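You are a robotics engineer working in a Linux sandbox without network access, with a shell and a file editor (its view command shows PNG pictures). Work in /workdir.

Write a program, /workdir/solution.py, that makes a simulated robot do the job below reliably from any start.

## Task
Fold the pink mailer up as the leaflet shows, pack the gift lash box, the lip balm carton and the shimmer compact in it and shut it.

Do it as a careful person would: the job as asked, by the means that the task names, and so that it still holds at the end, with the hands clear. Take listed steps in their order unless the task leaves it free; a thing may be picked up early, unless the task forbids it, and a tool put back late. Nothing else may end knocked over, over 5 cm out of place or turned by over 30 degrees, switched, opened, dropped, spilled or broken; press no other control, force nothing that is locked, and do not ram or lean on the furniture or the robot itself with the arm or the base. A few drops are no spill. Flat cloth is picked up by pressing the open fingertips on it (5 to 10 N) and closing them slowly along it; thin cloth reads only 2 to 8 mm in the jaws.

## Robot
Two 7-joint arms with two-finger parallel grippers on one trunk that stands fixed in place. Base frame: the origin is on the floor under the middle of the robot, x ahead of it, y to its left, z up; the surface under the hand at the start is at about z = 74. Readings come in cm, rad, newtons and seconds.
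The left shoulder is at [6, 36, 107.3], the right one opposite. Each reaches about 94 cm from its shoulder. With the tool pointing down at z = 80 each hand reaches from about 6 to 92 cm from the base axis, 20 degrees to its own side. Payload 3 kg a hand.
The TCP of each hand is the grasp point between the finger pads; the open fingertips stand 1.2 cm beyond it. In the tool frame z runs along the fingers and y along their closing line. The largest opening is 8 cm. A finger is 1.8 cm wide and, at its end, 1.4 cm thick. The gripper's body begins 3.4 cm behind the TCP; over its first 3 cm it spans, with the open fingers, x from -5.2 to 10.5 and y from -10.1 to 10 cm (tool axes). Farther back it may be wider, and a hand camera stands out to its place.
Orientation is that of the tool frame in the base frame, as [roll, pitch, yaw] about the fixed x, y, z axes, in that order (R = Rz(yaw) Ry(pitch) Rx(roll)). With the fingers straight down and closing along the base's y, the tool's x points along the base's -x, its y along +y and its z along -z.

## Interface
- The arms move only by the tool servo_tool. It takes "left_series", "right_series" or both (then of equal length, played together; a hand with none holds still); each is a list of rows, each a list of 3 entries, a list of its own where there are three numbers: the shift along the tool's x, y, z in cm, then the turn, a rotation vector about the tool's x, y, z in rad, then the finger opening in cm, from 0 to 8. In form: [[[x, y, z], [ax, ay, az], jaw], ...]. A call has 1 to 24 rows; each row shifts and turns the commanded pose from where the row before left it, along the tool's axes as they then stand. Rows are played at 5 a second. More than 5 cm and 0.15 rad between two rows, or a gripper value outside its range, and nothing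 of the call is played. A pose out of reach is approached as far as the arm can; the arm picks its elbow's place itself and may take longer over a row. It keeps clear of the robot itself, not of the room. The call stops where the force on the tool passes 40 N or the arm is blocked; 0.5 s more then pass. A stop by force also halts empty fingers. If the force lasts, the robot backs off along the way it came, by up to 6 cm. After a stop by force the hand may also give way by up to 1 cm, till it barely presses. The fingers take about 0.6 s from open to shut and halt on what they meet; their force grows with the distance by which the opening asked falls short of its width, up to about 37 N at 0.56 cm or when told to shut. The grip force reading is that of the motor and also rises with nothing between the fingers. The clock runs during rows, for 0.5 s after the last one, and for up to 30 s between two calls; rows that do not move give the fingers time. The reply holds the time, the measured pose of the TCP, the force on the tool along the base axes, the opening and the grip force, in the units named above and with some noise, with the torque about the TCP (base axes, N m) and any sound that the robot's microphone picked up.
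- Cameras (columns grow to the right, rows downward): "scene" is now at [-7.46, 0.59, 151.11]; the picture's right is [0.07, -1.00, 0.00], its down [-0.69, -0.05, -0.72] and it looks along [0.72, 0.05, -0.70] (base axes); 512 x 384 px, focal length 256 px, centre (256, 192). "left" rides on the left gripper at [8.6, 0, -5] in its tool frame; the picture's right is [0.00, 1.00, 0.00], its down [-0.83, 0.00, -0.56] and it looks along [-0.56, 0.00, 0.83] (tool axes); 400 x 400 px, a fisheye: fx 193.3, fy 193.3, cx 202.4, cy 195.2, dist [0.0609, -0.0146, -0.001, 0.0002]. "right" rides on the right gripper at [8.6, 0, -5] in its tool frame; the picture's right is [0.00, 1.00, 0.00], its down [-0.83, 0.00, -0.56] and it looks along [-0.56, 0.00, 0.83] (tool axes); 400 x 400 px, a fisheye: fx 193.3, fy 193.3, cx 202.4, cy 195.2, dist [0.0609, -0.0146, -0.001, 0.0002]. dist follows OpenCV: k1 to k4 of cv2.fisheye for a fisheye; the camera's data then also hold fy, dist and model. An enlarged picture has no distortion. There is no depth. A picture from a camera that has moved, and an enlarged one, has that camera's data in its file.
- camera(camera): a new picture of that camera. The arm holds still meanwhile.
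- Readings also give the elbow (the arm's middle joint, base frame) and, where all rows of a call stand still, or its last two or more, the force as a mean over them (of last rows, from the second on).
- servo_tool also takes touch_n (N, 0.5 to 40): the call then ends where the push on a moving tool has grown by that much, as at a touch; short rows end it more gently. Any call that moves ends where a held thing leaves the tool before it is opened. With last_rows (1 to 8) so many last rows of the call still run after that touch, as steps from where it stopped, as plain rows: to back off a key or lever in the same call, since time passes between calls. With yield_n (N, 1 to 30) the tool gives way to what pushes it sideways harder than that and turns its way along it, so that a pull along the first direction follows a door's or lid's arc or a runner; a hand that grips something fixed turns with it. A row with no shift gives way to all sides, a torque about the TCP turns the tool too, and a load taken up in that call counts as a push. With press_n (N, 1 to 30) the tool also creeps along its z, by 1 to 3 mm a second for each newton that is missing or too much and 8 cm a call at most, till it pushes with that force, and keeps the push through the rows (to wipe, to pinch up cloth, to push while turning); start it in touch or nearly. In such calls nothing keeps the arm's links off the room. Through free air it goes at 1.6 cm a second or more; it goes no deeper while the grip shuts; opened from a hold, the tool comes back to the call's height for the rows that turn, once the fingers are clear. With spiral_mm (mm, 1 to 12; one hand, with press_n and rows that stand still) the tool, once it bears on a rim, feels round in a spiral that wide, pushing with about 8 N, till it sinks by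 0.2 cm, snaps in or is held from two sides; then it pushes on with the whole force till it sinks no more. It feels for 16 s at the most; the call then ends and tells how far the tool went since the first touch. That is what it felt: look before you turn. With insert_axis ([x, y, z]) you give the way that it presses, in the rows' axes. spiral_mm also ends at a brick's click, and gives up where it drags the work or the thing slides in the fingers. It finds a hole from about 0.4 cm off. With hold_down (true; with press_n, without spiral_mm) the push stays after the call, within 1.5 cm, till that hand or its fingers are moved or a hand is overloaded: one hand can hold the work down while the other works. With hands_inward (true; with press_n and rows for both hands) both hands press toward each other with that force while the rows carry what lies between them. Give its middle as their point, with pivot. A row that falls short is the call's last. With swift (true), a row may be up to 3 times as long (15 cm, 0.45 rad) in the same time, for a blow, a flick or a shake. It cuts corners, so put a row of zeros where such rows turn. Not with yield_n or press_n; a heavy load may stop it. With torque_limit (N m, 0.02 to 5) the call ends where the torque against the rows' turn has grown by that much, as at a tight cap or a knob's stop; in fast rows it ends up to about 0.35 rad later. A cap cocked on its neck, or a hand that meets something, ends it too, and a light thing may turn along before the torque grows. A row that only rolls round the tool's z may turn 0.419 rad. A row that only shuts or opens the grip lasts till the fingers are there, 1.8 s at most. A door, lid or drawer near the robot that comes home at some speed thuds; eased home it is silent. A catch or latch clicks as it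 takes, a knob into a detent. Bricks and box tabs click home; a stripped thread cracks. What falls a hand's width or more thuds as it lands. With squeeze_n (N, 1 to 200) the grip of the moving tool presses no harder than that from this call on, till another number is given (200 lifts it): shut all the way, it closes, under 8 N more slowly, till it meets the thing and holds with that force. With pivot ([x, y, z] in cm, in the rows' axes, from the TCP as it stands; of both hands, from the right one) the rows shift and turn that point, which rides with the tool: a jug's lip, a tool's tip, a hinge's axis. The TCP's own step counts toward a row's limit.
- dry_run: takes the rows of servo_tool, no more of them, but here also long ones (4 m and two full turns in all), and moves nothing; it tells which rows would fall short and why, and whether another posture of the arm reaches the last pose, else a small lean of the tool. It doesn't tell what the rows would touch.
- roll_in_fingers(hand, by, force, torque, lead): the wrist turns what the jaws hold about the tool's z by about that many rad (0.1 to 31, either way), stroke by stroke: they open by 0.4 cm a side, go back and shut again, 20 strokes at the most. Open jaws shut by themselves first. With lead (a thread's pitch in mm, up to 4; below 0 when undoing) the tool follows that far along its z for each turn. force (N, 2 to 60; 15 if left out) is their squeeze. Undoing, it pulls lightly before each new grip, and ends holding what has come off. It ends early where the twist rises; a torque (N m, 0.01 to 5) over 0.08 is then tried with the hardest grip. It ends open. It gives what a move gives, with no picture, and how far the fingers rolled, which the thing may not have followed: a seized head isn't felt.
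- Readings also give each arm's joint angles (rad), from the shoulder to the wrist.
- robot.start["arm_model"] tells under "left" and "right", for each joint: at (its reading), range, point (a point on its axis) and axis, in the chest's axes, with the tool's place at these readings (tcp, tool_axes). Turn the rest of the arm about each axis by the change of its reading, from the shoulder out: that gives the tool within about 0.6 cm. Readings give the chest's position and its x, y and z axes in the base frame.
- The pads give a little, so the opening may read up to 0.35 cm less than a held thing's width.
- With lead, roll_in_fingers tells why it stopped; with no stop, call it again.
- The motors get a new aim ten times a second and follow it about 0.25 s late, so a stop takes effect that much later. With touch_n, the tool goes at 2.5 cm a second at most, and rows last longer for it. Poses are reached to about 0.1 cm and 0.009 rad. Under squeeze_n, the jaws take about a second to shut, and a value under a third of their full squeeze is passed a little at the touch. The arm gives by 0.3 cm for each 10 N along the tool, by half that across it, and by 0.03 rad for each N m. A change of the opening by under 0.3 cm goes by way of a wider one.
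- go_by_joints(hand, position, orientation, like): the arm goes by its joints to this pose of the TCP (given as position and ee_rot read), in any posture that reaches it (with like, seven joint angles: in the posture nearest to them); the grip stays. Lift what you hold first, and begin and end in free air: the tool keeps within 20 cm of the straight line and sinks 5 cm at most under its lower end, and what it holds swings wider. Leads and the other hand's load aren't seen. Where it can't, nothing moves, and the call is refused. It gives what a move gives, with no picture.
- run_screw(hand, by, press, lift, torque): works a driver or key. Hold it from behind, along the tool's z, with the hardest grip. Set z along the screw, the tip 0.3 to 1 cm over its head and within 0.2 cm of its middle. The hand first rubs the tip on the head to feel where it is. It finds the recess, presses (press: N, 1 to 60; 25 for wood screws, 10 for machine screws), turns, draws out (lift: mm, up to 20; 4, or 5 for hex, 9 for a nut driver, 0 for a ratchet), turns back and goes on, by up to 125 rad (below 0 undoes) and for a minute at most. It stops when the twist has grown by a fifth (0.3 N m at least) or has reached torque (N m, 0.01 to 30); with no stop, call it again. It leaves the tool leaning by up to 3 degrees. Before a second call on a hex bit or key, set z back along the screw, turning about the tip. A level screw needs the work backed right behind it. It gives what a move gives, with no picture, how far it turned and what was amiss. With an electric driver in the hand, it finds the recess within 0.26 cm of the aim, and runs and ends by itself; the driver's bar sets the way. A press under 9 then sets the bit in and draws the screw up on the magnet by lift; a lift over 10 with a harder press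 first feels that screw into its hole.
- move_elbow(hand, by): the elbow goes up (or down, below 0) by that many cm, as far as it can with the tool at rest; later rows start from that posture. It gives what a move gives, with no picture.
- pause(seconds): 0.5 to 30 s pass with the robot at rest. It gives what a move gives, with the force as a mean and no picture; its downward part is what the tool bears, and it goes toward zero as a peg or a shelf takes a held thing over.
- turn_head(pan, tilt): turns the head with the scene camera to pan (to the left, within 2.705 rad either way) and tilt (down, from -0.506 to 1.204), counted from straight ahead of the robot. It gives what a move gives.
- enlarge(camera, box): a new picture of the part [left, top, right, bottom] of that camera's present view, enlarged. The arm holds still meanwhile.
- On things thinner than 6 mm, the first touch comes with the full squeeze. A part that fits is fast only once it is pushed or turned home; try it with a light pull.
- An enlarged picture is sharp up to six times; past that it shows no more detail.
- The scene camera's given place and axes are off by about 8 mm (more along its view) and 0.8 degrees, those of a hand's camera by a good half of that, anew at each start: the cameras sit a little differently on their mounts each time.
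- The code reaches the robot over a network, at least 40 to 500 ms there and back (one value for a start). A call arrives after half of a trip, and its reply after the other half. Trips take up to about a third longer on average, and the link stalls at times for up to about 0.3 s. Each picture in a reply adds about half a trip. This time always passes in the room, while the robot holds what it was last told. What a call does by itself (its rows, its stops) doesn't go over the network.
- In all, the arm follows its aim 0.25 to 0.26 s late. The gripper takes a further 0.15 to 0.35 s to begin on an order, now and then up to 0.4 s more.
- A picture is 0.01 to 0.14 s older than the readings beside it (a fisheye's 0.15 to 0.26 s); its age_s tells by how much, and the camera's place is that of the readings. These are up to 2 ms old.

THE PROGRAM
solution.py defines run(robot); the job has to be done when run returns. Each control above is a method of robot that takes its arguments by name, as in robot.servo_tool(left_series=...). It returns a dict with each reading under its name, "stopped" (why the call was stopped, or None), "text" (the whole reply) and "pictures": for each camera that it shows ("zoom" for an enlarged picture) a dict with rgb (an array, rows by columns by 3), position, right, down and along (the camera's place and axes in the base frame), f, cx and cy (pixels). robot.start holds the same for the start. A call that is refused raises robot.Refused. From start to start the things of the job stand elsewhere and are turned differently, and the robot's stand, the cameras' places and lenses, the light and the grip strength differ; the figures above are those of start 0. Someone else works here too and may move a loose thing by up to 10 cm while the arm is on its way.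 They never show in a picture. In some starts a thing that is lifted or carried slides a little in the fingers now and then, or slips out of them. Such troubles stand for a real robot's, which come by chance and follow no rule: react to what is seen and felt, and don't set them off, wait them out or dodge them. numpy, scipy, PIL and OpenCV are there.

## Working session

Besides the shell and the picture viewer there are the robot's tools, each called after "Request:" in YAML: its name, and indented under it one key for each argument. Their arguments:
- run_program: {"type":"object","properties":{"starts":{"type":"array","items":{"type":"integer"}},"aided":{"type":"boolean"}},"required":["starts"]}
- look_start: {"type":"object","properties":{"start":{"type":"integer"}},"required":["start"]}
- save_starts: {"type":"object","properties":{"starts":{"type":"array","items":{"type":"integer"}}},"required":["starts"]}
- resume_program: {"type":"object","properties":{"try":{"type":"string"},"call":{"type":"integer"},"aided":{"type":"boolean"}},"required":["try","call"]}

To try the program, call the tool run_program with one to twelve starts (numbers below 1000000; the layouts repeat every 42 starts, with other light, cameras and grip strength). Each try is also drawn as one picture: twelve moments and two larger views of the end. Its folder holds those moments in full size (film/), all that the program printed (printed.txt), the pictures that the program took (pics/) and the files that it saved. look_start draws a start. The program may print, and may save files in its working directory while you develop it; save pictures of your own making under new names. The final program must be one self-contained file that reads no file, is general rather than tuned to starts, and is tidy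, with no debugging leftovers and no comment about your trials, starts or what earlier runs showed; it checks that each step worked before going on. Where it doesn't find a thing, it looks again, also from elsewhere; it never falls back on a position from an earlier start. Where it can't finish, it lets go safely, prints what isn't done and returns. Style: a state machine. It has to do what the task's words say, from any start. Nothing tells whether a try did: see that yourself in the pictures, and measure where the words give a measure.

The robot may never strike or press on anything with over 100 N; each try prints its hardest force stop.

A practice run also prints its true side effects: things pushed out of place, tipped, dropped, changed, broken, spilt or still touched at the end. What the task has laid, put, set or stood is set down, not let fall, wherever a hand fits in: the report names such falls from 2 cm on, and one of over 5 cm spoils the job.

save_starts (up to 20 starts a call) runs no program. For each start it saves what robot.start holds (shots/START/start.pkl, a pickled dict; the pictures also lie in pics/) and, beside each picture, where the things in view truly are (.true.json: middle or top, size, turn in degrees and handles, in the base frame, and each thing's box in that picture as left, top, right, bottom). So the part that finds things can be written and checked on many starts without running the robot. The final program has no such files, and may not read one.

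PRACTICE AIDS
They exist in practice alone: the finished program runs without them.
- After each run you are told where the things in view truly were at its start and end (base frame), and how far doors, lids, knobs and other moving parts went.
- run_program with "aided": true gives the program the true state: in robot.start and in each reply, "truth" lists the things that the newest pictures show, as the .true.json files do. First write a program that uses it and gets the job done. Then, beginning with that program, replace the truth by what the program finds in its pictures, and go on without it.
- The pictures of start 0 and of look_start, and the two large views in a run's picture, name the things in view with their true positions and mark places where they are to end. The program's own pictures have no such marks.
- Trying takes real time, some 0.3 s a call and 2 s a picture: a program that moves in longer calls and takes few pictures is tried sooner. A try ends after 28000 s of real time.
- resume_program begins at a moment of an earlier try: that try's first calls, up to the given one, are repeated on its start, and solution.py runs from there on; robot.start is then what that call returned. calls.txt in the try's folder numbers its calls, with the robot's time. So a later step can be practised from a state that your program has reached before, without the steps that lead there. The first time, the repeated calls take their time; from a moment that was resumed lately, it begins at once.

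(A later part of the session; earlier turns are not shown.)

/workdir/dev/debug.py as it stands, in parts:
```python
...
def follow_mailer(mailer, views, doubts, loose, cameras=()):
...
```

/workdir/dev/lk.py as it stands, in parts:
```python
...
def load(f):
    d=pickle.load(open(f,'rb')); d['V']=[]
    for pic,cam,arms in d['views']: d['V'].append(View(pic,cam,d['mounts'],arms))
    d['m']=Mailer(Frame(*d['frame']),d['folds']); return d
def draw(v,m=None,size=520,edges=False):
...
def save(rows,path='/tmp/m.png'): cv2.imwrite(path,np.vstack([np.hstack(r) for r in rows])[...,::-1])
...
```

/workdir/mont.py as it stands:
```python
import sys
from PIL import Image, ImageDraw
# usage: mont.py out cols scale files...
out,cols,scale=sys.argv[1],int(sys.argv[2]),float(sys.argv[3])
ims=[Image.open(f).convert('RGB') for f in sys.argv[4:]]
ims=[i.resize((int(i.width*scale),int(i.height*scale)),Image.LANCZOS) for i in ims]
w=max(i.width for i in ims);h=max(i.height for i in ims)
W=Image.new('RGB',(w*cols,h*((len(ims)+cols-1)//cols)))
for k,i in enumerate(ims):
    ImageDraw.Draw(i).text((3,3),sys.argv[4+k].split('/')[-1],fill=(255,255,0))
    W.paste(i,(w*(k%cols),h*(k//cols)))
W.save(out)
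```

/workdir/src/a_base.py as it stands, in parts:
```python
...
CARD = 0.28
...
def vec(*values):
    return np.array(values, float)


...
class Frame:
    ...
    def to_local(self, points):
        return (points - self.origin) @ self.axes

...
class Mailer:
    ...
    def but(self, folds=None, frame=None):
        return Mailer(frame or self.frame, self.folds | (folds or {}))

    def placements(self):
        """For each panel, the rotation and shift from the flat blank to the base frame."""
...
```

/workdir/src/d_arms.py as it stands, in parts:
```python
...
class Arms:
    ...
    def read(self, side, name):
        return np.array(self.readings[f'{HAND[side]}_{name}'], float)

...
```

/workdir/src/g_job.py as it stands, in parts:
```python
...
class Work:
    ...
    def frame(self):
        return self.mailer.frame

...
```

```bash
cd /workdir; grep -v '^ *$' runs/055_start12/printed.txt | awk '/== fold_front/{p=1} /== fold_back/{p=0} p' | grep -v "aside\|withdraw\|free_h" | cut -c1-150 | head -24; grep -v '^ *$' runs/057_start25/printed.txt | awk '/== fold_front/{p=1} /== fold_back/{p=0} p' | grep -v "aside\|withdraw\|free_h" | cut -c1-150; python3 mont.py /tmp/m.png 2 1 runs/057_start5/film/04_51s.png runs/057_start5/film/07_108s.png
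```

```text
== fold_front [] #17 t28
. #22 fold_front:1205 r e[ 0.   -0.01  0.05] 0d F[0. 0. 1.] w8.01/0
. #23 fold_front:1206 l e[-0.06  0.03  0.08] 0d F[ 0.  0. -0.] w2.03/0
L1 #26 t48 fold_front a0.65 1s (53.1,27.4,-148.7) err[ 0.01  0.01 -0.03] 
. #27 rest_on:724 r e[-0.02 -0.07 -0.12] 0d F[ 0. -0. -1.] w8.01/0
. #28 rest_on:725 r e[ 0.12 -0.09  0.36] 0d F[-1. -1.  6.] w8.00/0
. #29 bear:718 r e[0.26 0.07 0.94] 0d F[-1. -1. 15.] w8.00/0
. #30 bear:718 r e[0.32 0.13 1.13] 0d F[ 1.  3. 17.] w8.00/0
. #31 lift_front:1225 l e[-0.08  0.04  0.15] 0d F[-1.  0.  0.] w2.03/0
. #32 lift_front:1226 l e[-0.03  0.01  0.05] 0d F[ 0. -0. -0.] w2.03/0
. #33 lift_front:1228 l e[-0.11  0.07  0.09] 0d F[-0.  0.  0.] w2.03/0
  #34 STOP stopped in row 7 (right hand): the force on the tool passed its limit at 40 N (the readings are from after the
. #34 lift_front:1230 l e[-0.22  0.16  0.03] 0d F[-0.  1.  1.] w2.03/0
Could not fold up the front wall: a move was stopped (stopped in row 7 (right hand): the force on the tool passed its limit at 40 N (the readings are 
== recover [] #34 t62
L2 #47 t87 recover a0.88 2s (53.2,27.3,-148.6) err[ 0.   -0.   -0.07] 
== fold_front [] #47 t87
. #52 fold_front:1205 r e[0.13 0.04 0.07] 0d F[-0.  0. -1.] w8.01/0
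. #53 fold_front:1206 l e[-0.11  0.02 -0.04] 0d F[ 0. -0.  0.] w2.05/0
L3 #56 t108 fold_front a0.66 1s (53.2,27.3,-148.6) err[-0.01  0.03 -0.17] 
. #57 rest_on:724 r e[0.11 0.11 0.12] 0d F[-0.  0.  0.] w8.01/0
. #58 rest_on:725 r e[0.09 0.02 0.35] 0d F[-0.  1.  4.] w8.01/0
. #59 bear:718 r e[0.21 0.13 0.93] 0d F[ 1.  3. 13.] w8.00/0
. #60 bear:718 r e[0.24 0.11 1.19] 0d F[-2. -2. 19.] w8.00/0
== fold_front [] #18 t25
. #22 fold_front:1266 l e[ 0.09 -0.07 -0.12] 0d F[-0. -1.  1.] w7.99/0
. #23 fold_front:1267 r e[-0.05 -0.01  0.01] 0d F[ 0. -0.  1.] w1.97/0
L1 #26 t42 fold_front a0.62 1s (62.5,16.3,17.2) err[-0.03 -0.09 -0.17] ba=-0 fr=0 LID=0 |
. #27 rest_on:752 l e[-0.03 -0.02 -0.08] 0d F[-1.  0. -0.] w7.99/0
. #28 rest_on:753 l e[-0.01 -0.05  0.35] 0d F[-2. -0.  7.] w7.98/0
. #29 bear:746 l e[ 0.18 -0.09  0.86] 0d F[-3. -2. 19.] w7.98/0
. #30 lift_front:1286 r e[-0.03 -0.13  0.02] 0d F[ 0. -0.  0.] w1.97/0
. #31 lift_front:1287 r e[-0.11  0.03 -0.02] 0d F[ 0. -0.  0.] w1.97/0
. #32 lift_front:1289 r e[-0.03  0.    0.01] 0d F[-0. -0. -0.] w1.97/0
. #33 lift_front:1291 r e[ 0.01 -0.24  0.01] 0d F[ 1. -5. -0.] w1.95/0
. #34 lift_front:1291 r e[ 0.07 -0.4   0.01] 0d F[ 2. -5.  1.] w1.96/0
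. #35 lift_front:1291 r e[ 0.15 -0.48  0.01] 1d F[ 4. -7.  1.] w1.96/0
. #36 lift_front:1298 r e[ 0.05 -0.21 -0.04] 0d F[ 2. -3. -1.] w1.97/1
. #38 lift_front:1306 r e[-0.14 -0.13  0.02] 0d F[-0.  0.  0.] w1.96/0
. #39 lift_front:1313 r e[-0.05 -0.03 -0.05] 0d F[0. 0. 0.] w1.96/0
. #41 lift_front:1315 r e[-0.1   0.04  0.02] 0d F[ 0. -0. -0.] w1.96/0
. #42 lift_front:1316 r e[0.24 0.1  0.  ] 0d F[-0.  1. -0.] w1.96/0
. #44 fold_front:1275 l e[ 0.03 -0.02 -0.08] 0d F[-0.  1. -0.] w7.99/0
. #45 fold_front:1276 l e[-0.09  0.    0.01] 0d F[-0. -0. -0.] w7.99/0
L2 #50 t88 fold_front a0.91 1s (62.5,16.5,17.3) err[-0.02 -0.12 -0.02] LID=0 ba=0 fr=1 |
Could not fold up the front wall: the front wall did not come up.
== recover [] #50 t88
L3 #63 t114 recover a0.91 1s (62.5,16.5,17.3) err[-0.02 -0.12 -0.03] LID=0 ba=0 fr=1 |
== fold_front [] #63 t114
. #68 fold_front:1266 l e[ 0.16  0.09 -0.05] 0d F[ 0.  0. -0.] w7.99/0
! #70 fold_front:1267 r e[ 0.35 -0.29  0.22] 1d F[-1.  0. -0.] w2.02/0 q[ 0.4  0.9  0.2  1.3 -0.2  0.9 -1.2]
L4 #73 t133 fold_front a0.62 1s (62.5,16.5,17.2) err[-0.06 -0.12  0.13] ba=0 fr=1 LID=0 |
. #74 rest_on:752 l e[ 0.09  0.15 -0.05] 0d F[-0. -1.  1.] w7.99/0
. #75 rest_on:753 l e[-0.02  0.07  0.33] 0d F[-4.  0. 10.] w7.99/0
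. #76 bear:746 l e[0.19 0.03 0.72] 0d F[ 1. -0. 17.] w7.99/0
. #77 lift_front:1286 r e[0.02 0.03 0.02] 1d F[-1.  0. -1.] w2.02/0
. #78 lift_front:1287 r e[-0.05  0.1   0.06] 1d F[-0.  0.  1.] w2.02/0
. #79 lift_front:1289 r e[-0.08  0.09  0.04] 1d F[-1. -0.  0.] w2.02/0
. #80 lift_front:1291 r e[ 0.07 -0.2   0.03] 0d F[ 1. -4.  0.] w1.99/0
. #81 lift_front:1291 r e[ 0.17 -0.3   0.03] 0d F[ 2. -6.  1.] w1.99/0
. #82 lift_front:1291 r e[ 0.18 -0.35  0.  ] 1d F[ 5. -9. -1.] w2.02/0
. #83 lift_front:1298 r e[ 0.1  -0.13 -0.03] 0d F[ 3. -4.  0.] w2.03/0
. #85 lift_front:1306 r e[-0.06  0.   -0.05] 0d F[ 0.  0. -0.] w2.02/0
. #86 lift_front:1313 r e[-0.06  0.04  0.07] 1d F[ 0.  0. -0.] w2.02/0
. #88 lift_front:1315 r e[-0.16  0.08 -0.01] 1d F[0. 0. 0.] w2.02/0
. #89 lift_front:1316 r e[-0.21  0.23  0.08] 1d F[-0.  0.  1.] w2.02/0
. #91 fold_front:1275 l e[-0.06  0.08 -0.03] 0d F[ 1. -0.  0.] w7.99/0
. #92 fold_front:1276 l e[-0.12  0.09 -0.22] 0d F[0. 1. 0.] w7.99/0
L5 #97 t179 fold_front a0.91 1s (62.4,16.6,17.6) err[-0.06 -0.08  0.15] LID=0 ba=0 fr=1 |
Could not fold up the front wall: the front wall did not come up.
== recover [] #97 t179
L6 #113 t207 recover a0.91 1s (62.4,16.6,17.6) err[-0.04 -0.08  0.15] LID=0 ba=0 fr=1 |
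== fold_front [] #113 t207
. #119 fold_front:1266 l e[-0.09 -0.11 -0.03] 0d F[0. 0. 0.] w7.99/0
. #120 fold_front:1267 r e[-0.1   0.01 -0.01] 0d F[-1. -0. -1.] w2.04/0
L7 #123 t230 fold_front a0.60 1s (62.4,16.6,17.8) err[-0.05 -0.1  -0.02] ba=0 fr=1 LID=0 |
. #124 rest_on:752 l e[-0.05 -0.09  0.07] 0d F[-0.  0. -1.] w7.99/0
. #125 rest_on:753 l e[ 0.04 -0.03  0.35] 0d F[-2.  1.  8.] w7.99/0
. #126 bear:746 l e[ 0.23 -0.08  0.84] 0d F[-2. -2. 22.] w7.99/0
. #127 bear:746 l e[ 0.23 -0.02  0.7 ] 0d F[-0. -1. 16.] w7.99/0
. #128 lift_front:1286 r e[-0.04  0.05  0.1 ] 0d F[-0.  0.  1.] w2.04/0
. #129 lift_front:1287 r e[ 0.06 -0.13  0.07] 0d F[-0. -0. -0.] w2.04/0
. #130 lift_front:1289 r e[-0.07 -0.04  0.03] 0d F[ 0.  0. -0.] w2.04/0
. #131 lift_front:1291 r e[ 0.01 -0.29  0.02] 0d F[ 0. -4. -1.] w2.03/0
. #132 lift_front:1291 r e[ 0.09 -0.44 -0.02] 0d F[ 2. -5. -0.] w2.04/0
. #133 lift_front:1291 r e[ 0.22 -0.5   0.  ] 1d F[ 2. -8.  0.] w2.02/0
. #134 lift_front:1298 r e[ 0.19 -0.46 -0.03] 0d F[ 2. -7. -1.] w2.03/0
. #136 lift_front:1306 r e[ 0.07 -0.21 -0.04] 0d F[ 1. -4. -2.] w2.02/0
. #137 lift_front:1313 r e[ 0.03 -0.18  0.15] 0d F[ 2. -3.  1.] w2.02/0
. #139 lift_front:1315 r e[-0.05 -0.03  0.09] 0d F[0. 0. 1.] w2.03/0
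. #140 lift_front:1316 r e[ 0.19 -0.05  0.12] 0d F[-0. -1. -0.] w2.03/0
. #142 fold_front:1275 l e[ 0.1   0.03 -0.07] 0d F[ 1. -0. -1.] w7.99/0
. #143 fold_front:1276 l e[-0.01  0.    0.01] 0d F[0. 0. 1.] w7.99/0
L8 #148 t278 fold_front a0.85 1s (62.3,16.8,17.9) err[-0.05 -0.09 -0.01] LID=-0 ba=0 fr=53 |
```

View /tmp/m.png

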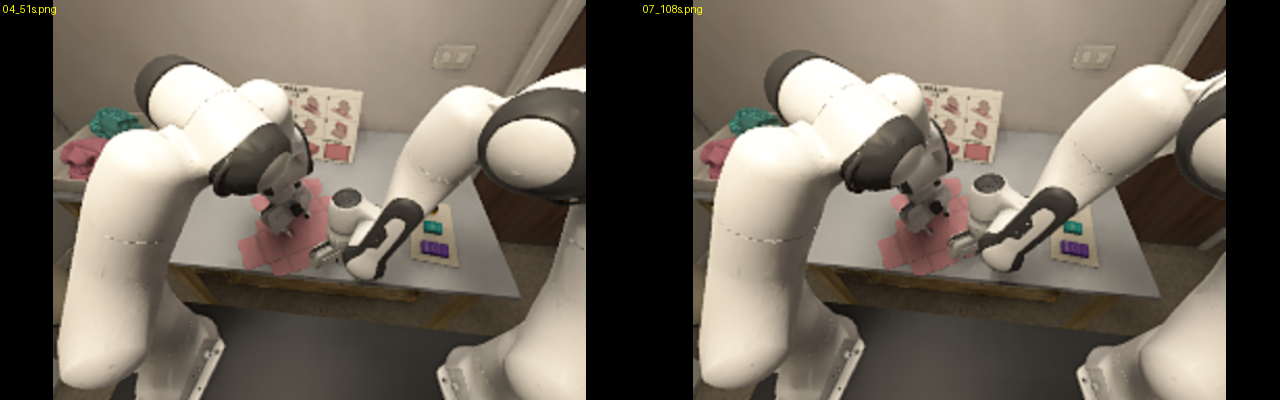

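```bash
cd /workdir; grep -v '^ *$' runs/057_start25/printed.txt | awk '/== shut/{p=1} p' | cut -c1-190; for s in 22 23 26 29; do grep " shut a" runs/057_start$s/printed.txt | tail -1 | cut -c1-200; done; ls runs/057_start25/pics | grep png | tail -8
```

```text
== shut [] #498 t976
. #499 stand_front:1173 r e[-0.13  0.07  0.02] 0d F[ 0. -1.  0.] w0.21/41
. #500 let_go:1182 r e[-0.13  0.07  0.02] 0d F[ 0. -1. -1.] w3.03/0
. #501 let_go:1184 r e[-0.16  0.   -0.09] 0d F[-0.  0. -0.] w3.03/0
. #502 withdraw:1143 r e[-0.03 -0.07  0.  ] 0d F[ 1. -0. -1.] w8.02/0
L33 #505 t984 shut a0.67 1s (51.1,14.7,-90.8) err[ 0.05 -0.03 -0.17] rr=83(88) rw=94(140) ri=96(92) |
. #506 shut:1638 r e[-0.07  0.03  0.02] 0d F[-0. -1. -1.] w7.02/0
. #507 rest_on:752 r e[-0.1   0.14  0.01] 0d F[-0. -0.  0.] w7.02/0
. #508 rest_on:753 r e[-0.13  0.21  0.36] 0d F[-1. -2. 13.] w7.03/1
. #509 bear:746 r e[-0.06  0.29  0.56] 1d F[-3. -1. 17.] w7.03/0
. #510 shut:1644 l e[-0.15 -0.24  0.04] 0d F[0. 0. 0.] w3.98/0
. #512 shut:1645 l e[-0.24 -0.03  0.14] 0d F[-3.  1.  4.] w4.06/2
. #513 shut:1646 l e[-0.02 -0.03  0.08] 0d F[ 0. -0.  2.] w6.48/1
. #514 shut:1647 l e[-0.07  0.01  0.11] 0d F[1. 1. 0.] w6.47/0
. #515 shut:1648 l e[-0.31  0.02  0.04] 0d F[-5.  3. -0.] w4.37/3
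. #517 shut:1650 l e[-0.17 -0.08  0.05] 0d F[-2.  0.  0.] w6.02/0
. #518 shut:1651 r e[-0.15  0.17 -0.06] 0d F[-0. -0.  0.] w6.99/0
. #520 withdraw:1143 r e[-0.08  0.09 -0.07] 0d F[ 0.  0. -0.] w7.99/0
. #521 withdraw:1143 l e[-0.02  0.18 -0.01] 0d F[ 0. -0. -0.] w8.02/0
L34 #525 t1040 shut a0.79 3s (51.2,14.7,-91.1) err[-0.03 -0.02  0.03] rr=83(88) ri=96(92) rw=94(142) |LID~89 tu~83
TROUBLE the lid does not stay shut
   true (51.2,14.7,-91.1) rr=83 lr=88 rfe=90 lfe=90 ro=90 lo=90 ri=96 rw=94 li=92 lw=95
HALT
L26 #426 t1033 shut a0.81 2s (52.5,22.0,-89.5) err[-0.09 -0.01  0.05]  |LID~101 tu~90
L26 #413 t986 shut a0.80 3s (52.1,22.5,-90.8) err[-0.14 -0.17  0.18]  |LID~96 tu~90
L28 #433 t925 shut a0.78 3s (52.7,14.6,-90.5) err[-0.13  0.06  0.14] rw=95(140) |LID~87 tu~86
L30 #504 t1014 shut a0.80 3s (52.3,22.1,-91.4) err[-0.16 -0.11  0.26] rw=89(141) |LID~88 tu~84
558_right.png
559_left.png
578_zoom.png
579_right.png
580_left.png
581_zoom.png
582_right.png
583_left.png
```

```bash
cd /workdir; cat src/b_vision.py; cat dev/ev.py dev/lk.py
```

```text
# ---------------------------------------------------------------- seeing

MOUNT_DOUBT = {'scene': vec(1.2, 1.2, 1.8, 1, 1, 1), 'left': np.full(6, 0.6), 'right': np.full(6, 0.6)}


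class View:
    """A picture, with colours taken relative to the table and its camera's mounting error allowed for."""

    def __init__(self, picture, camera, mounts, arms):
        self.picture, self.camera, self.mounts = picture, camera, mounts
        self.arms = arms[np.linalg.norm(arms[:, :3] - picture['position'], axis=1) > 4]
        self.given_axes = np.array([picture[key] for key in ('right', 'down', 'along')], float)
        self.rgb = self.balanced(np.asarray(picture['rgb'], np.float32))
        red, green, blue = cv2.split(cv2.GaussianBlur(self.rgb, (0, 0), 0.6))
        excess = red - green
        self.pink = np.maximum(excess - np.maximum(abs(blue - green - 0.15 * excess) - 0.3 * excess - 3, 0), 0)
        self.is_pink = np.clip(self.pink / (red + green + 20) * 20 - 0.6, 0, 1)

    @staticmethod
    def balanced(rgb):
        pixels = cv2.blur(rgb, (5, 5))[::4, ::4].reshape(-1, 3)
        pixels = pixels[pixels[:, 1] > 0.6 * np.percentile(pixels[:, 1], 85)]
        redness = pixels[:, 0] / (pixels[:, 1] + 1)
        low, high = np.percentile(redness, (10, 35))
        grey = np.median(pixels[(redness >= low) & (redness <= high)], axis=0)
        return rgb * (grey[1] / (grey + 1e-3))

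    def pose(self, mounts=None):
        error = (mounts or self.mounts)[self.camera]
        return self.picture['position'] + error[:3] @ self.given_axes, turn_by(error[3:]) @ self.given_axes

    def project(self, points, mounts=None):
        eye, axes = self.pose(mounts)
        local, data = (points - eye) @ axes.T, self.picture
        if data.get('model') == 'fisheye':
            angle = np.arctan2(np.hypot(local[..., 0], local[..., 1]), local[..., 2])
            radius = angle * np.polyval([*data['dist'][::-1], 1], np.minimum(angle, 1.6) ** 2)
            flat = unit(local[..., :2]) * radius[..., None]
        else:
            flat = local[..., :2] / np.maximum(local[..., 2:], 1e-3)
        return flat * (data['f'], data.get('fy', data['f'])) + (data['cx'] - 0.5, data['cy'] - 0.5)

    def shows(self, pixels):
        return ((pixels > 3) & (pixels < np.array(self.pink.shape[::-1]) - 4)).all(-1)

    def behind_arms(self, points):
        eye = self.pose()[0]
        lines, centres = points - eye, self.arms[:, :3] - eye
        part = np.clip(lines @ centres.T / (lines ** 2).sum(1)[:, None], 0, 1)
        return (np.linalg.norm(part[..., None] * lines[:, None] - centres, axis=2) < self.arms[:, 3] + 0.3).any(1)

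    @staticmethod
    def sample(image, pixels):
        return map_coordinates(image, [pixels[..., 1], pixels[..., 0]], order=1, mode='constant')

    def from_above(self, image, centre, half, height, step):
        """The picture laid on a level plane; gives the new picture and the place of each of its pixels."""
        x, y = np.meshgrid(*[np.arange(c - h, c + h, step) for c, h in zip(centre, half)], indexing='ij')
        places = np.dstack([x, y, np.full_like(x, height)])
        pixels = self.project(places).astype(np.float32)
        return cv2.remap(image, pixels[..., 0], pixels[..., 1], cv2.INTER_LINEAR), places


class Edges:
    """Points on the mailer's outlines at which a view should show the pink end, or a cut edge as a line across it."""

    def __init__(self, mailer, view, panels=None, clear=0.4):
        eye, placed = view.pose()[0], mailer.placements()
        parts = []
        for name in panels or PANELS:
            panel, (rotation, shift) = PANELS[name], placed[name]
            sight = unit((eye - shift) @ rotation - panel.rim)
            parts.append((np.full(len(sight), name, object), panel.rim, panel.rim @ rotation.T + shift,
                          panel.outward @ rotation.T, np.tile(rotation[:, 2], (len(sight), 1)), sight[:, 2],
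                          panel.cut & ((sight * panel.outward).sum(1) > 0.5)))
        names, flat, points, outward, face, facing, cut_shows = [np.concatenate(column) for column in zip(*parts)]
        lift = np.sign(facing)[:, None] * CARD / 2
        hidden = self.first_hit(placed, eye, points + lift * face - 0.1 * outward, names) < 0.995
        free = np.isinf(self.first_hit(placed, eye, points + clear * (outward - 0.5 * np.sign(lift) * face), names))
        keep = ~hidden & np.where(free, abs(facing) > 0.12, cut_shows)
        flat, points = flat + lift * free[:, None] * UP, points + lift * free[:, None] * face
        pixels = view.project(points)
        normal = unit(view.project(points + 0.1 * np.cross(outward, face)) - pixels)[:, ::-1] * (1, -1)
        normal *= np.where(((view.project(points + 0.1 * outward) - pixels) * normal).sum(1) < 0, -1, 1)[:, None]
        keep &= view.shows(pixels) & ~view.behind_arms(points)
        self.view, self.names, self.flat, self.free = view, names[keep], flat[keep], free[keep]
        self.points, self.outward, self.pixels, self.normal = points[keep], outward[keep], pixels[keep], normal[keep]
        self.scale = view.picture['f'] / np.linalg.norm(self.points - eye, axis=1)

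    @staticmethod
    def first_hit(placed, eye, targets, own):
        """Where each sight line first meets another panel, as a part of the way to its target."""
        first = np.full(len(targets), np.inf)
        for name, (rotation, shift) in placed.items():
            start, line = (eye - shift) @ rotation, (targets - eye) @ rotation
            part = (CARD / 2 - start[2]) / np.where(abs(line[:, 2]) < 1e-6, 1e-6, line[:, 2])
            hit = PANELS[name].covers(start + part[:, None] * line, 0.05) & (part > 0) & (own != name)
            first = np.where(hit, np.minimum(first, part), first)
        return first

    def points_of(self, mailer):
        points = np.zeros_like(self.flat)
        for name, (rotation, shift) in mailer.placements().items():
            chosen = self.names == name
            points[chosen] = self.flat[chosen] @ rotation.T + shift
        return points

    def match(self, reach):
        """For each point, the offset in pixels to the best fall or dip of the pink within reach, and how clear it is."""
        spans = np.maximum(reach * self.scale, 2.0)
        steps = np.arange(-np.ceil(spans.max(initial=2)) - 1, np.ceil(spans.max(initial=2)) + 1.1, 0.5)

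        def profile(shift):
            return self.view.sample(self.view.pink,
                                    self.pixels[:, None] + (steps + shift[:, None])[..., None] * self.normal[:, None])

        flank = np.where(self.free, 1.5, 3 + 0.15 * self.scale)
        inside, outside, free = profile(-flank), profile(flank), self.free[:, None]
        level = np.where(free, inside, np.minimum(inside, outside))
        fall = level - np.where(free, outside, profile(0 * flank))
        clarity = fall / (level + 6) * np.where(free, 1, 2)
        merit = np.where(abs(steps) <= spans[:, None], fall * np.maximum(clarity, 0), 0)
        best = (merit * (1 - 0.4 * (steps / spans[:, None]) ** 2)).argmax(1).clip(1, len(steps) - 2)
        rows = np.arange(len(best))
        before, peak, after = (fall[rows, best + k] for k in (-1, 0, 1))
        fine = np.clip((after - before) / np.maximum(2 * (2 * peak - before - after), 1e-3), -1, 1)
        return steps[best] + 0.5 * fine, np.where(peak > 6, np.clip(clarity[rows, best] * 3 - 0.75, 0, 1), 0)

    def support(self, reach=0.15):
        """How many of the points lie on a pink edge."""
        offset, clarity = self.match(reach)
        return (clarity * np.exp(-0.5 * (offset / np.maximum(reach * self.scale, 1.5)) ** 2)).sum()


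def place_mailer(mailer, view, reach, yaw_reach):
    """The place near the mailer's at which its outline best encloses the view's pink."""
    edges = Edges(mailer, view, clear=1.2)
    every = max(1, edges.free.sum() // 90)
    points, outward = edges.points[edges.free][::every], edges.outward[edges.free][::every]
    if len(points) < 10:
        return mailer
    probes = mailer.frame.to_local(np.array([points - outward, points + 1.2 * outward]))
    grid = np.arange(-reach, reach + 0.1, 1.0)
    shifts = np.array([(x, y, 0) for x in grid for y in grid])
    best = -np.inf, mailer.frame
    for yaw in mailer.frame.yaw + np.arange(-yaw_reach, yaw_reach + 0.1, 3):
        turned = Frame(mailer.frame.x, mailer.frame.y, yaw).to_base(probes)
        seen = view.sample(view.is_pink, view.project(turned + shifts[:, None, None])).mean(2)
        scores = seen[:, 0] - seen[:, 1]
        if scores.max() > best[0]:
            best = scores.max(), Frame(*(mailer.frame.origin + shifts[scores.argmax()])[:2], wrap(yaw))
    return mailer.but(frame=best[1])


def fit_mailer(mailer, views, folds=(), cameras=(), reaches=(1.5, 0.8, 0.4, 0.25), panels=None):
    """Fits the mailer's place, the named folds and the named cameras' mounting errors to the views' edges."""
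    mounts = views[0].mounts
    start = np.r_[mailer.frame.x, mailer.frame.y, mailer.frame.yaw, [mailer.folds[name] for name in folds],
                  np.zeros(6 * len(cameras))]
    doubt = np.concatenate([vec(5, 5, 15), np.full(len(folds), 6.0)] + [MOUNT_DOUBT[name] for name in cameras])

    def unpack(values):
        errors = values[3 + len(folds):].reshape(-1, 6)
        return (mailer.but(dict(zip(folds, values[3:])), Frame(*values[:3])), mounts | dict(zip(cameras, errors)))

    values = np.concatenate([start[:3 + len(folds)]] + [mounts[name] for name in cameras])
    for reach in reaches:
        all_edges = [Edges(unpack(values)[0], view, panels) for view in views]
        offsets, clarity = map(np.concatenate, zip(*[edges.match(reach) for edges in all_edges]))
        width = np.concatenate([np.maximum(0.3 * reach * edges.scale, 0.4) for edges in all_edges])

        def misses(trial):
            shape, errors = unpack(trial)
            return np.concatenate([((edges.view.project(edges.points_of(shape), errors) - edges.pixels)
                                    * edges.normal).sum(1) for edges in all_edges]) - offsets

        miss = misses(values)
        slopes = np.transpose([(misses(values + 0.01 * step) - miss) / 0.01 for step in np.eye(len(values))])
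        change = np.zeros(len(values))
        for spread in (4, 2, 1, 1, 1):
            weights = clarity / (width ** 2 + ((miss + slopes @ change) / spread) ** 2)
            change = np.linalg.solve((slopes.T * weights) @ slopes + np.diag(doubt ** -2.0),
                                     (start - values) / doubt ** 2 - (slopes.T * weights) @ miss)
        values = values + change
        mounts.update(unpack(values)[1])
    return unpack(values)[0]


def agreement(mailer, views, panels=None):
    """The part of the expected edges that the views bear out."""
    all_edges = [Edges(mailer, view, panels) for view in views]
    return sum(edges.support(0.25) for edges in all_edges) / max(sum(len(edges.flat) for edges in all_edges), 8)


def likeliest(mailer, views, choices):
    """The mailer with that one of the sets of folds which the views bear out best."""
    panels = list(dict.fromkeys(member for name in choices[0] for member in family(name)))

    def score(folds):
        all_edges = [Edges(mailer.but(folds), view, panels) for view in views]
        return sum(edges.support(0.35) - 0.3 * len(edges.flat) for edges in all_edges)

    return mailer.but(max(choices, key=score))


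def search_mailer(view, folds=None):
    """The rough place of a mailer with these folds, wherever on the table it is."""
    pink, places = view.from_above(view.is_pink, (62, 10), (42, 62), TABLE, 1.0)
    centre = places.reshape(-1, 3)[cv2.blur(pink, (25, 25)).argmax()]
    guesses = [place_mailer(Mailer(Frame(*centre[:2], yaw).moved(0, -4), folds), view, 10 if folds else 7, 15)
               for yaw in range(0, 360, 30)]
    guesses = [fit_mailer(guess, [view], reaches=(2.5, 1.5, 0.8)) for guess in guesses]
    return max(guesses, key=lambda guess: Edges(guess, view).support(0.5))


class Eyes:
    """The three cameras, and their mounting errors as far as these are known."""

    def __init__(self, arms):
        self.arms, self.overview = arms, None
        self.mounts = {camera: np.zeros(6) for camera in MOUNT_DOUBT}

    def view(self, camera):
        return View(self.arms.call('camera', camera=camera)['pictures'][camera], camera, self.mounts, self.arms.balls())

    def turn_head(self, pan, tilt):
        self.arms.call('turn_head', pan=pan, tilt=tilt)
        self.overview = self.view('scene')

    def zoom(self, point, half):
        """An enlarged picture from the head, reaching this far to both sides of the point."""
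        eye, axes = self.overview.pose()
        size = vec(*self.overview.pink.shape[::-1])
        reach = np.minimum(self.overview.picture['f'] * half / ((point - eye) @ axes[2]) * vec(1, 0.75), size / 2)
        middle = np.clip(self.overview.project(point), reach, size - reach)
        reply = self.arms.call('enlarge', camera='scene', box=[*(middle - reach).tolist(), *(middle + reach).tolist()])
        return View(reply['pictures']['zoom'], 'scene', self.mounts, self.arms.balls())

    def over_table(self):
        return self.zoom(vec(62, 5, TABLE), 62)

    def over_gifts(self):
        return self.zoom(vec(58, -22, TABLE), 42)

    def round_mailer(self, mailer):
        """A view of the mailer from each camera, the head's first."""
        corners = np.vstack(mailer.outlines())
        middle = (corners.min(0) + corners.max(0)) / 2
        half = np.linalg.norm(corners - middle, axis=1).max() + 7
        return [self.zoom(middle, half)] + [self.view(hand) for hand in HAND.values()]

    def calibrate(self, mailer, hand_views, head_view):
        """Finds the cameras' mounting errors from several views of the flat blank; gives the blank's place."""
        mailer = fit_mailer(place_mailer(mailer, hand_views[0], 8, 12), hand_views[:1])
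        mailer = fit_mailer(mailer, hand_views, cameras=('left', 'right'), reaches=(2, 1.2, 0.7, 0.4, 0.25, 0.25))
        seen = fit_mailer(place_mailer(mailer, head_view, 5, 6), [head_view])
        self.mounts['scene'][:3] += head_view.given_axes @ (mailer.frame.origin - seen.frame.origin)
        return fit_mailer(mailer, hand_views + [head_view], cameras=tuple(MOUNT_DOUBT),
                          reaches=(1.5, 0.8, 0.4, 0.25, 0.25))


def follow_mailer(mailer, views, doubts, loose, cameras=()):
    """The mailer as the views show it. Each doubt lists sets of folds to choose among; loose folds are refined."""
    unsure = {member for choices in doubts for name in choices[0] for member in family(name)}
    sure = [name for name in PANELS if name not in unsure]
    best = -1.0, mailer
    for reach, yaw_reach in ((0, 0), (4, 12), (12, 36)):
        trial = place_mailer(mailer, views[0], reach, yaw_reach) if reach else mailer
        trial = fit_mailer(trial, views, reaches=(1.5, 0.8, 0.5), panels=sure)
        for choices in doubts:
            trial = likeliest(trial, views, choices)
        trial = fit_mailer(trial, views, loose, cameras, reaches=(0.8, 0.5, 0.3, 0.25))
        best = max(best, (agreement(trial, views), trial), key=lambda pair: pair[0])
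        if best[0] > 0.5:
            break
    return best[1]
"""python3 dev/ev.py 'runs/055_*' [where-regex] : re-run recorded looks, print errors"""
exec(open('dev/lk.py').read())
from multiprocessing import Pool
def one(f):
    d=load(f)
    if len(sys.argv)>2 and not re.search(sys.argv[2],d['where']): return
    if not d['true']: return
    try: m=follow_mailer(d['m'],d['V'],d['doubts'],d['loose'],d['cameras'])
    except Trouble: return f+' FAILED'
    G=Frame(*d['true']); e=np.r_[G.to_local(m.frame.origin)[:2],wrap(m.frame.yaw-G.yaw)]; T=d['true_folds']; dn=[n for c in d['doubts'] for n in c[0]]
    return f[5:].replace('_start',' s').replace('/look',' L')[:-4]+f' {d["where"]} a{agreement(m,d["V"]):.2f} '+(f'{e} ' if abs(e[:2]).max()>.2 or abs(e[2])>.6 else '')+' '.join(f'{sh(n)}={T.get(n,np.nan):.0f}({m.folds[n]:.0f})' for n in PANELS if n in dn or (n in d['loose'] and n in T and abs(T[n]-m.folds[n])>4))
with Pool(2) as p:
    for r in p.map(one,sorted(glob.glob(sys.argv[1]+'/look*.pkl'))):
        if r: print(r)
"""offline access to recorded looks"""
import glob,pickle,sys,os
for f in sorted(glob.glob('src/*.py')): exec(compile(open(f).read(),f,'exec'))
np.set_printoptions(precision=2,suppress=True,linewidth=200)
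def load(f):
    d=pickle.load(open(f,'rb')); d['V']=[]
    for pic,cam,arms in d['views']: d['V'].append(View(pic,cam,d['mounts'],arms))
    d['m']=Mailer(Frame(*d['frame']),d['folds']); return d
def draw(v,m=None,size=520,edges=False):
    img=np.clip(v.rgb,0,255).astype(np.uint8); k=size/img.shape[1]; img=cv2.resize(img,None,fx=k,fy=k,interpolation=cv2.INTER_CUBIC)
    if m is not None:
        if edges:
            E=Edges(m,v); o,c=E.match(0.35)
            for p,cl,fr in zip(E.pixels,c,E.free): cv2.circle(img,tuple(np.int32((p+.5)*k).tolist()),1,(0,255,0) if cl>.5 else (0,0,255),-1)
        else:
            for o in m.outlines():
                pts=np.vstack([np.linspace(a,b,6) for a,b in zip(o,np.roll(o,-1,0))]); cv2.polylines(img,[np.int32((v.project(pts)+.5)*k)],True,(0,255,0),1)
    out=np.zeros((size,size,3),np.uint8); out[:img.shape[0]]=img[:size]; return out
def save(rows,path='/tmp/m.png'): cv2.imwrite(path,np.vstack([np.hstack(r) for r in rows])[...,::-1])
def sh(name): return ''.join(w[0] for w in name.split()) if ' ' in name else 'LID' if name == 'lid' else name[:2]
```

```bash
cd /workdir; for s in 25 26 29 22; do grep -E " (fold_wing|fold_tuck|present) a" runs/057_start$s/printed.txt | tail -5 | cut -c1-170; echo; done; cat > /tmp/t.py <<'EOF'
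exec(open('dev/lk.py').read())
rows=[]
for r in sorted(glob.glob('runs/05[567]_*')):
    fs=sorted(glob.glob(r+'/look*.pkl'))
    if not fs: continue
    d=load(fs[-1])
    if d['where']!='shut' or not d['doubts']: continue
    m=follow_mailer(d['m'],d['V'],d['doubts'],d['loose'],d['cameras'])
    R,t=m.placements()['lid']; p=m.frame.to_local(R@vec(0,25.16,CARD/2)+t); h=m.frame.to_local(R@vec(0,12.7,CARD/2)+t)
    print(r[5:],'front edge',p[1:],'hinge',h[1:],*[f'{k}={m.folds[k]:.0f}' for k in ('front','back','lid','tuck')], 'lean %.0f'%(m.folds['back']+m.folds['lid']-90))
    if r.endswith(('057_start25','057_start22')): rows.append([draw(v,m,420) for v in d['V']])
save(rows)
EOF
python3 /tmp/t.py
```

```text
L20 #329 t679 present a0.82 1s (52.2,14.9,-90.5) err[ 0.07 -0.06 -0.06] fr=87 ba=84 LID=0 |
L29 #441 t858 fold_tuck a0.76 1s (51.0,14.8,-90.6) err[ 0.06 -0.07 -0.34]  |tu~2
L30 #460 t897 fold_tuck a0.62 1s (51.0,14.8,-90.7) err[-0.03  0.   -0.24] fr=87 ba=86 LID=0 |tu~45
L31 #474 t927 fold_wing a0.64 1s (51.1,14.8,-90.0) err[ 0.02  0.05 -0.76] fr=87 ba=88 LID=-1 |rw~133
L32 #498 t976 fold_wing a0.66 1s (51.1,14.7,-90.7) err[ 0.04 -0.04 -0.12] fr=87 ri=96(92) rr=83(88) ba=87 rw=94(133) |lw~96

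L14 #232 t522 present a0.81 1s (52.1,14.6,-90.0) err[-0.08  0.03 -0.24] fr=87 ba=85 LID=0 |
L23 #351 t733 fold_tuck a0.70 1s (52.0,14.6,-90.3) err[-0.12  0.03 -0.03]  |tu~2
L24 #370 t774 fold_tuck a0.57 1s (52.3,14.6,-90.5) err[-0.24  0.1  -0.3 ] fr=87 ba=86 LID=1 |tu~45
L25 #384 t806 fold_wing a0.66 1s (52.4,14.8,-89.5) err[-0.15  0.09 -0.45] fr=87 ba=89 LID=-1 |rw~130
L26 #407 t856 fold_wing a0.62 1s (52.7,14.7,-90.0) err[-0.12 -0.01 -0.5 ] fr=87 ba=89 rw=95(130) LID=-1 |lw~96

L10 #201 t395 present a0.77 1s (52.1,22.1,-90.5) err[-0.07  0.    0.32] fr=87 ba=87 LID=1 |
L25 #415 t822 fold_tuck a0.75 1s (52.2,22.0,-90.6) err[-0.09 -0.13 -0.07]  |tu~2
L26 #433 t862 fold_tuck a0.65 1s (52.3,22.0,-90.3) err[-0.16  0.   -0.34] fr=86 ba=86 LID=1 |tu~45
L27 #450 t895 fold_wing a0.68 1s (52.3,22.1,-90.0) err[-0.15 -0.05 -0.35] fr=87 ba=88 LID=-1 |rw~129
L28 #477 t948 fold_wing a0.66 1s (52.6,22.3,-91.0) err[-0.1  -0.04  0.02] fr=87 ba=89 rw=95(129) LID=-1(-6) |lw~94

L6 #128 t308 present a0.76 1s (52.1,22.0,-89.8) err[0.02 0.02 0.11] fr=87 ba=85 LID=0 |
L21 #339 t806 fold_tuck a0.77 1s (52.3,22.1,-89.5) err[-0.06  0.03 -0.1 ]  |tu~2
L22 #358 t854 fold_tuck a0.64 1s (52.5,22.0,-89.5) err[-0.08 -0.   -0.32] fr=87 ba=86 LID=0 |tu~45
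L23 #373 t891 fold_wing a0.63 1s (52.4,22.2,-89.0) err[-0.03  0.04 -0.58] fr=87 ba=88 LID=-1 |rw~109
L24 #397 t951 fold_wing a0.67 1s (52.5,22.1,-89.3) err[-0.06 -0.03 -0.09] fr=87 ba=88 rw=97(109) LID=-1 |lw~98

055_start1 front edge [-5.01  2.22] hinge [6.72 6.43] front=87 back=87 lid=113 tuck=95 lean 110
055_start12 front edge [-5.81  5.13] hinge [6.58 6.44] front=86 back=88 lid=98 tuck=95 lean 96
055_start16 front edge [-5.8   5.04] hinge [6.59 6.44] front=86 back=88 lid=98 tuck=95 lean 96
055_start7 front edge [-5.18  2.6 ] hinge [6.68 6.43] front=87 back=87 lid=110 tuck=95 lean 108
056_start10 front edge [-5.91  6.78] hinge [6.55 6.44] front=87 back=89 lid=90 tuck=81 lean 88
056_start11 front edge [-6.01  7.29] hinge [6.42 6.44] front=87 back=90 lid=86 tuck=90 lean 86
056_start17 front edge [-5.74  5.17] hinge [6.66 6.43] front=87 back=88 lid=98 tuck=90 lean 96
056_start4 front edge [-6.02  6.71] hinge [6.43 6.44] front=87 back=90 lid=89 tuck=83 lean 89
056_start9 front edge [-5.02  2.78] hinge [6.9  6.42] front=87 back=85 lid=112 tuck=90 lean 107
057_start22 front edge [-5.48  5.13] hinge [6.91 6.42] front=90 back=85 lid=101 tuck=90 lean 96
057_start23 front edge [-5.87  5.35] hinge [6.54 6.44] front=88 back=89 lid=96 tuck=90 lean 95
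057_start25 front edge [-5.62  7.33] hinge [6.8  6.43] front=88 back=86 lid=89 tuck=83 lean 86
057_start26 front edge [-5.95  7.26] hinge [6.48 6.44] front=89 back=89 lid=87 tuck=86 lean 86
057_start29 front edge [-5.94  7.14] hinge [6.5  6.44] front=88 back=89 lid=88 tuck=84 lean 87
```

View /tmp/m.png

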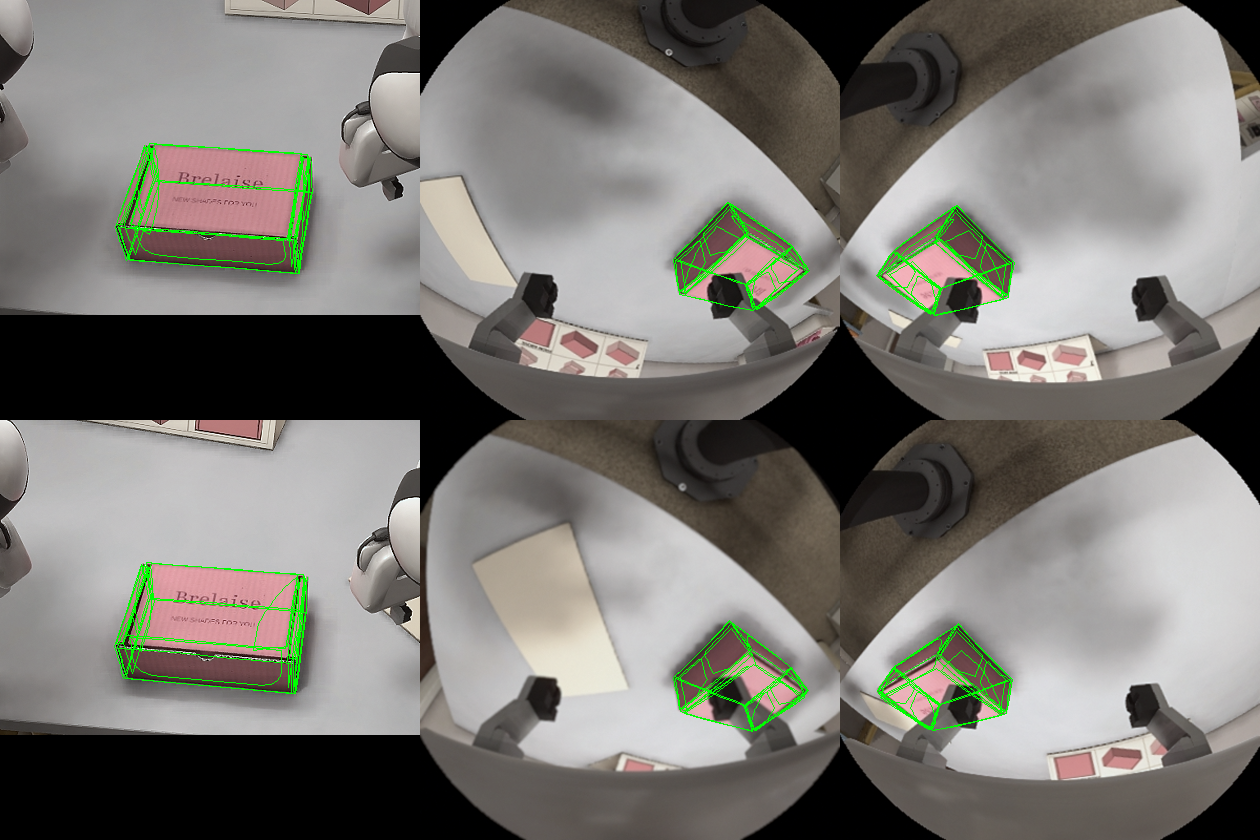

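```bash
cd /workdir; python3 dev/ev.py 'runs/05[567]_*' fold_wing | cut -c1-110; cat > /tmp/t.py <<'EOF'
exec(open('dev/lk.py').read())
rows=[]
for f in ('runs/057_start25/look31.pkl','runs/057_start29/look27.pkl'):
    d=load(f)
    m=follow_mailer(d['m'],d['V'],d['doubts'],d['loose'],d['cameras']).but({'right wing':94})
    rows.append([draw(v,m,520,edges=True) for v in d['V'][:2]])
save(rows)
EOF
python3 /tmp/t.py
```

```text
055 s1 L20 fold_wing a0.73 rw=nan(95)
055 s1 L21 fold_wing a0.70 lw=nan(97)
055 s12 L24 fold_wing a0.63 rw=nan(95)
055 s12 L25 fold_wing a0.61 lw=nan(95)
055 s16 L22 fold_wing a0.62 rw=nan(96)
055 s16 L23 fold_wing a0.63 lw=nan(97)
055 s7 L20 fold_wing a0.71 rw=nan(97)
055 s7 L21 fold_wing a0.63 lw=nan(96)
056 s10 L24 fold_wing a0.70 [-0.03 -0.27 -0.38] rw=nan(94)
056 s10 L25 fold_wing a0.65 [-0.01 -0.26 -0.36] lw=nan(95)
056 s11 L23 fold_wing a0.65 rw=nan(118)
056 s11 L24 fold_wing a0.68 rw=95(118) lw=nan(97)
056 s17 L27 fold_wing a0.55 rw=nan(95)
056 s17 L28 fold_wing a0.64 lw=nan(96)
056 s4 L23 fold_wing a0.58 rw=nan(128)
056 s4 L24 fold_wing a0.62 rw=95(128) lw=nan(96)
056 s9 L23 fold_wing a0.75 rw=nan(94)
056 s9 L24 fold_wing a0.65 lw=nan(96)
057 s22 L23 fold_wing a0.63 rw=nan(109)
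057 s22 L24 fold_wing a0.67 rw=97(109) lw=nan(98)
057 s23 L23 fold_wing a0.64 rw=nan(107)
057 s23 L24 fold_wing a0.66 rw=95(107) lw=nan(97)
057 s25 L31 fold_wing a0.64 [ 0.02  0.05 -0.76] rw=nan(133)
057 s25 L32 fold_wing a0.66 rw=94(133) lw=nan(96)
057 s26 L25 fold_wing a0.66 rw=nan(130)
057 s26 L26 fold_wing a0.62 rw=95(130) lw=nan(96)
057 s29 L27 fold_wing a0.68 rw=nan(129)
057 s29 L28 fold_wing a0.66 LID=-1(-6) rw=95(129) lw=nan(94)
```

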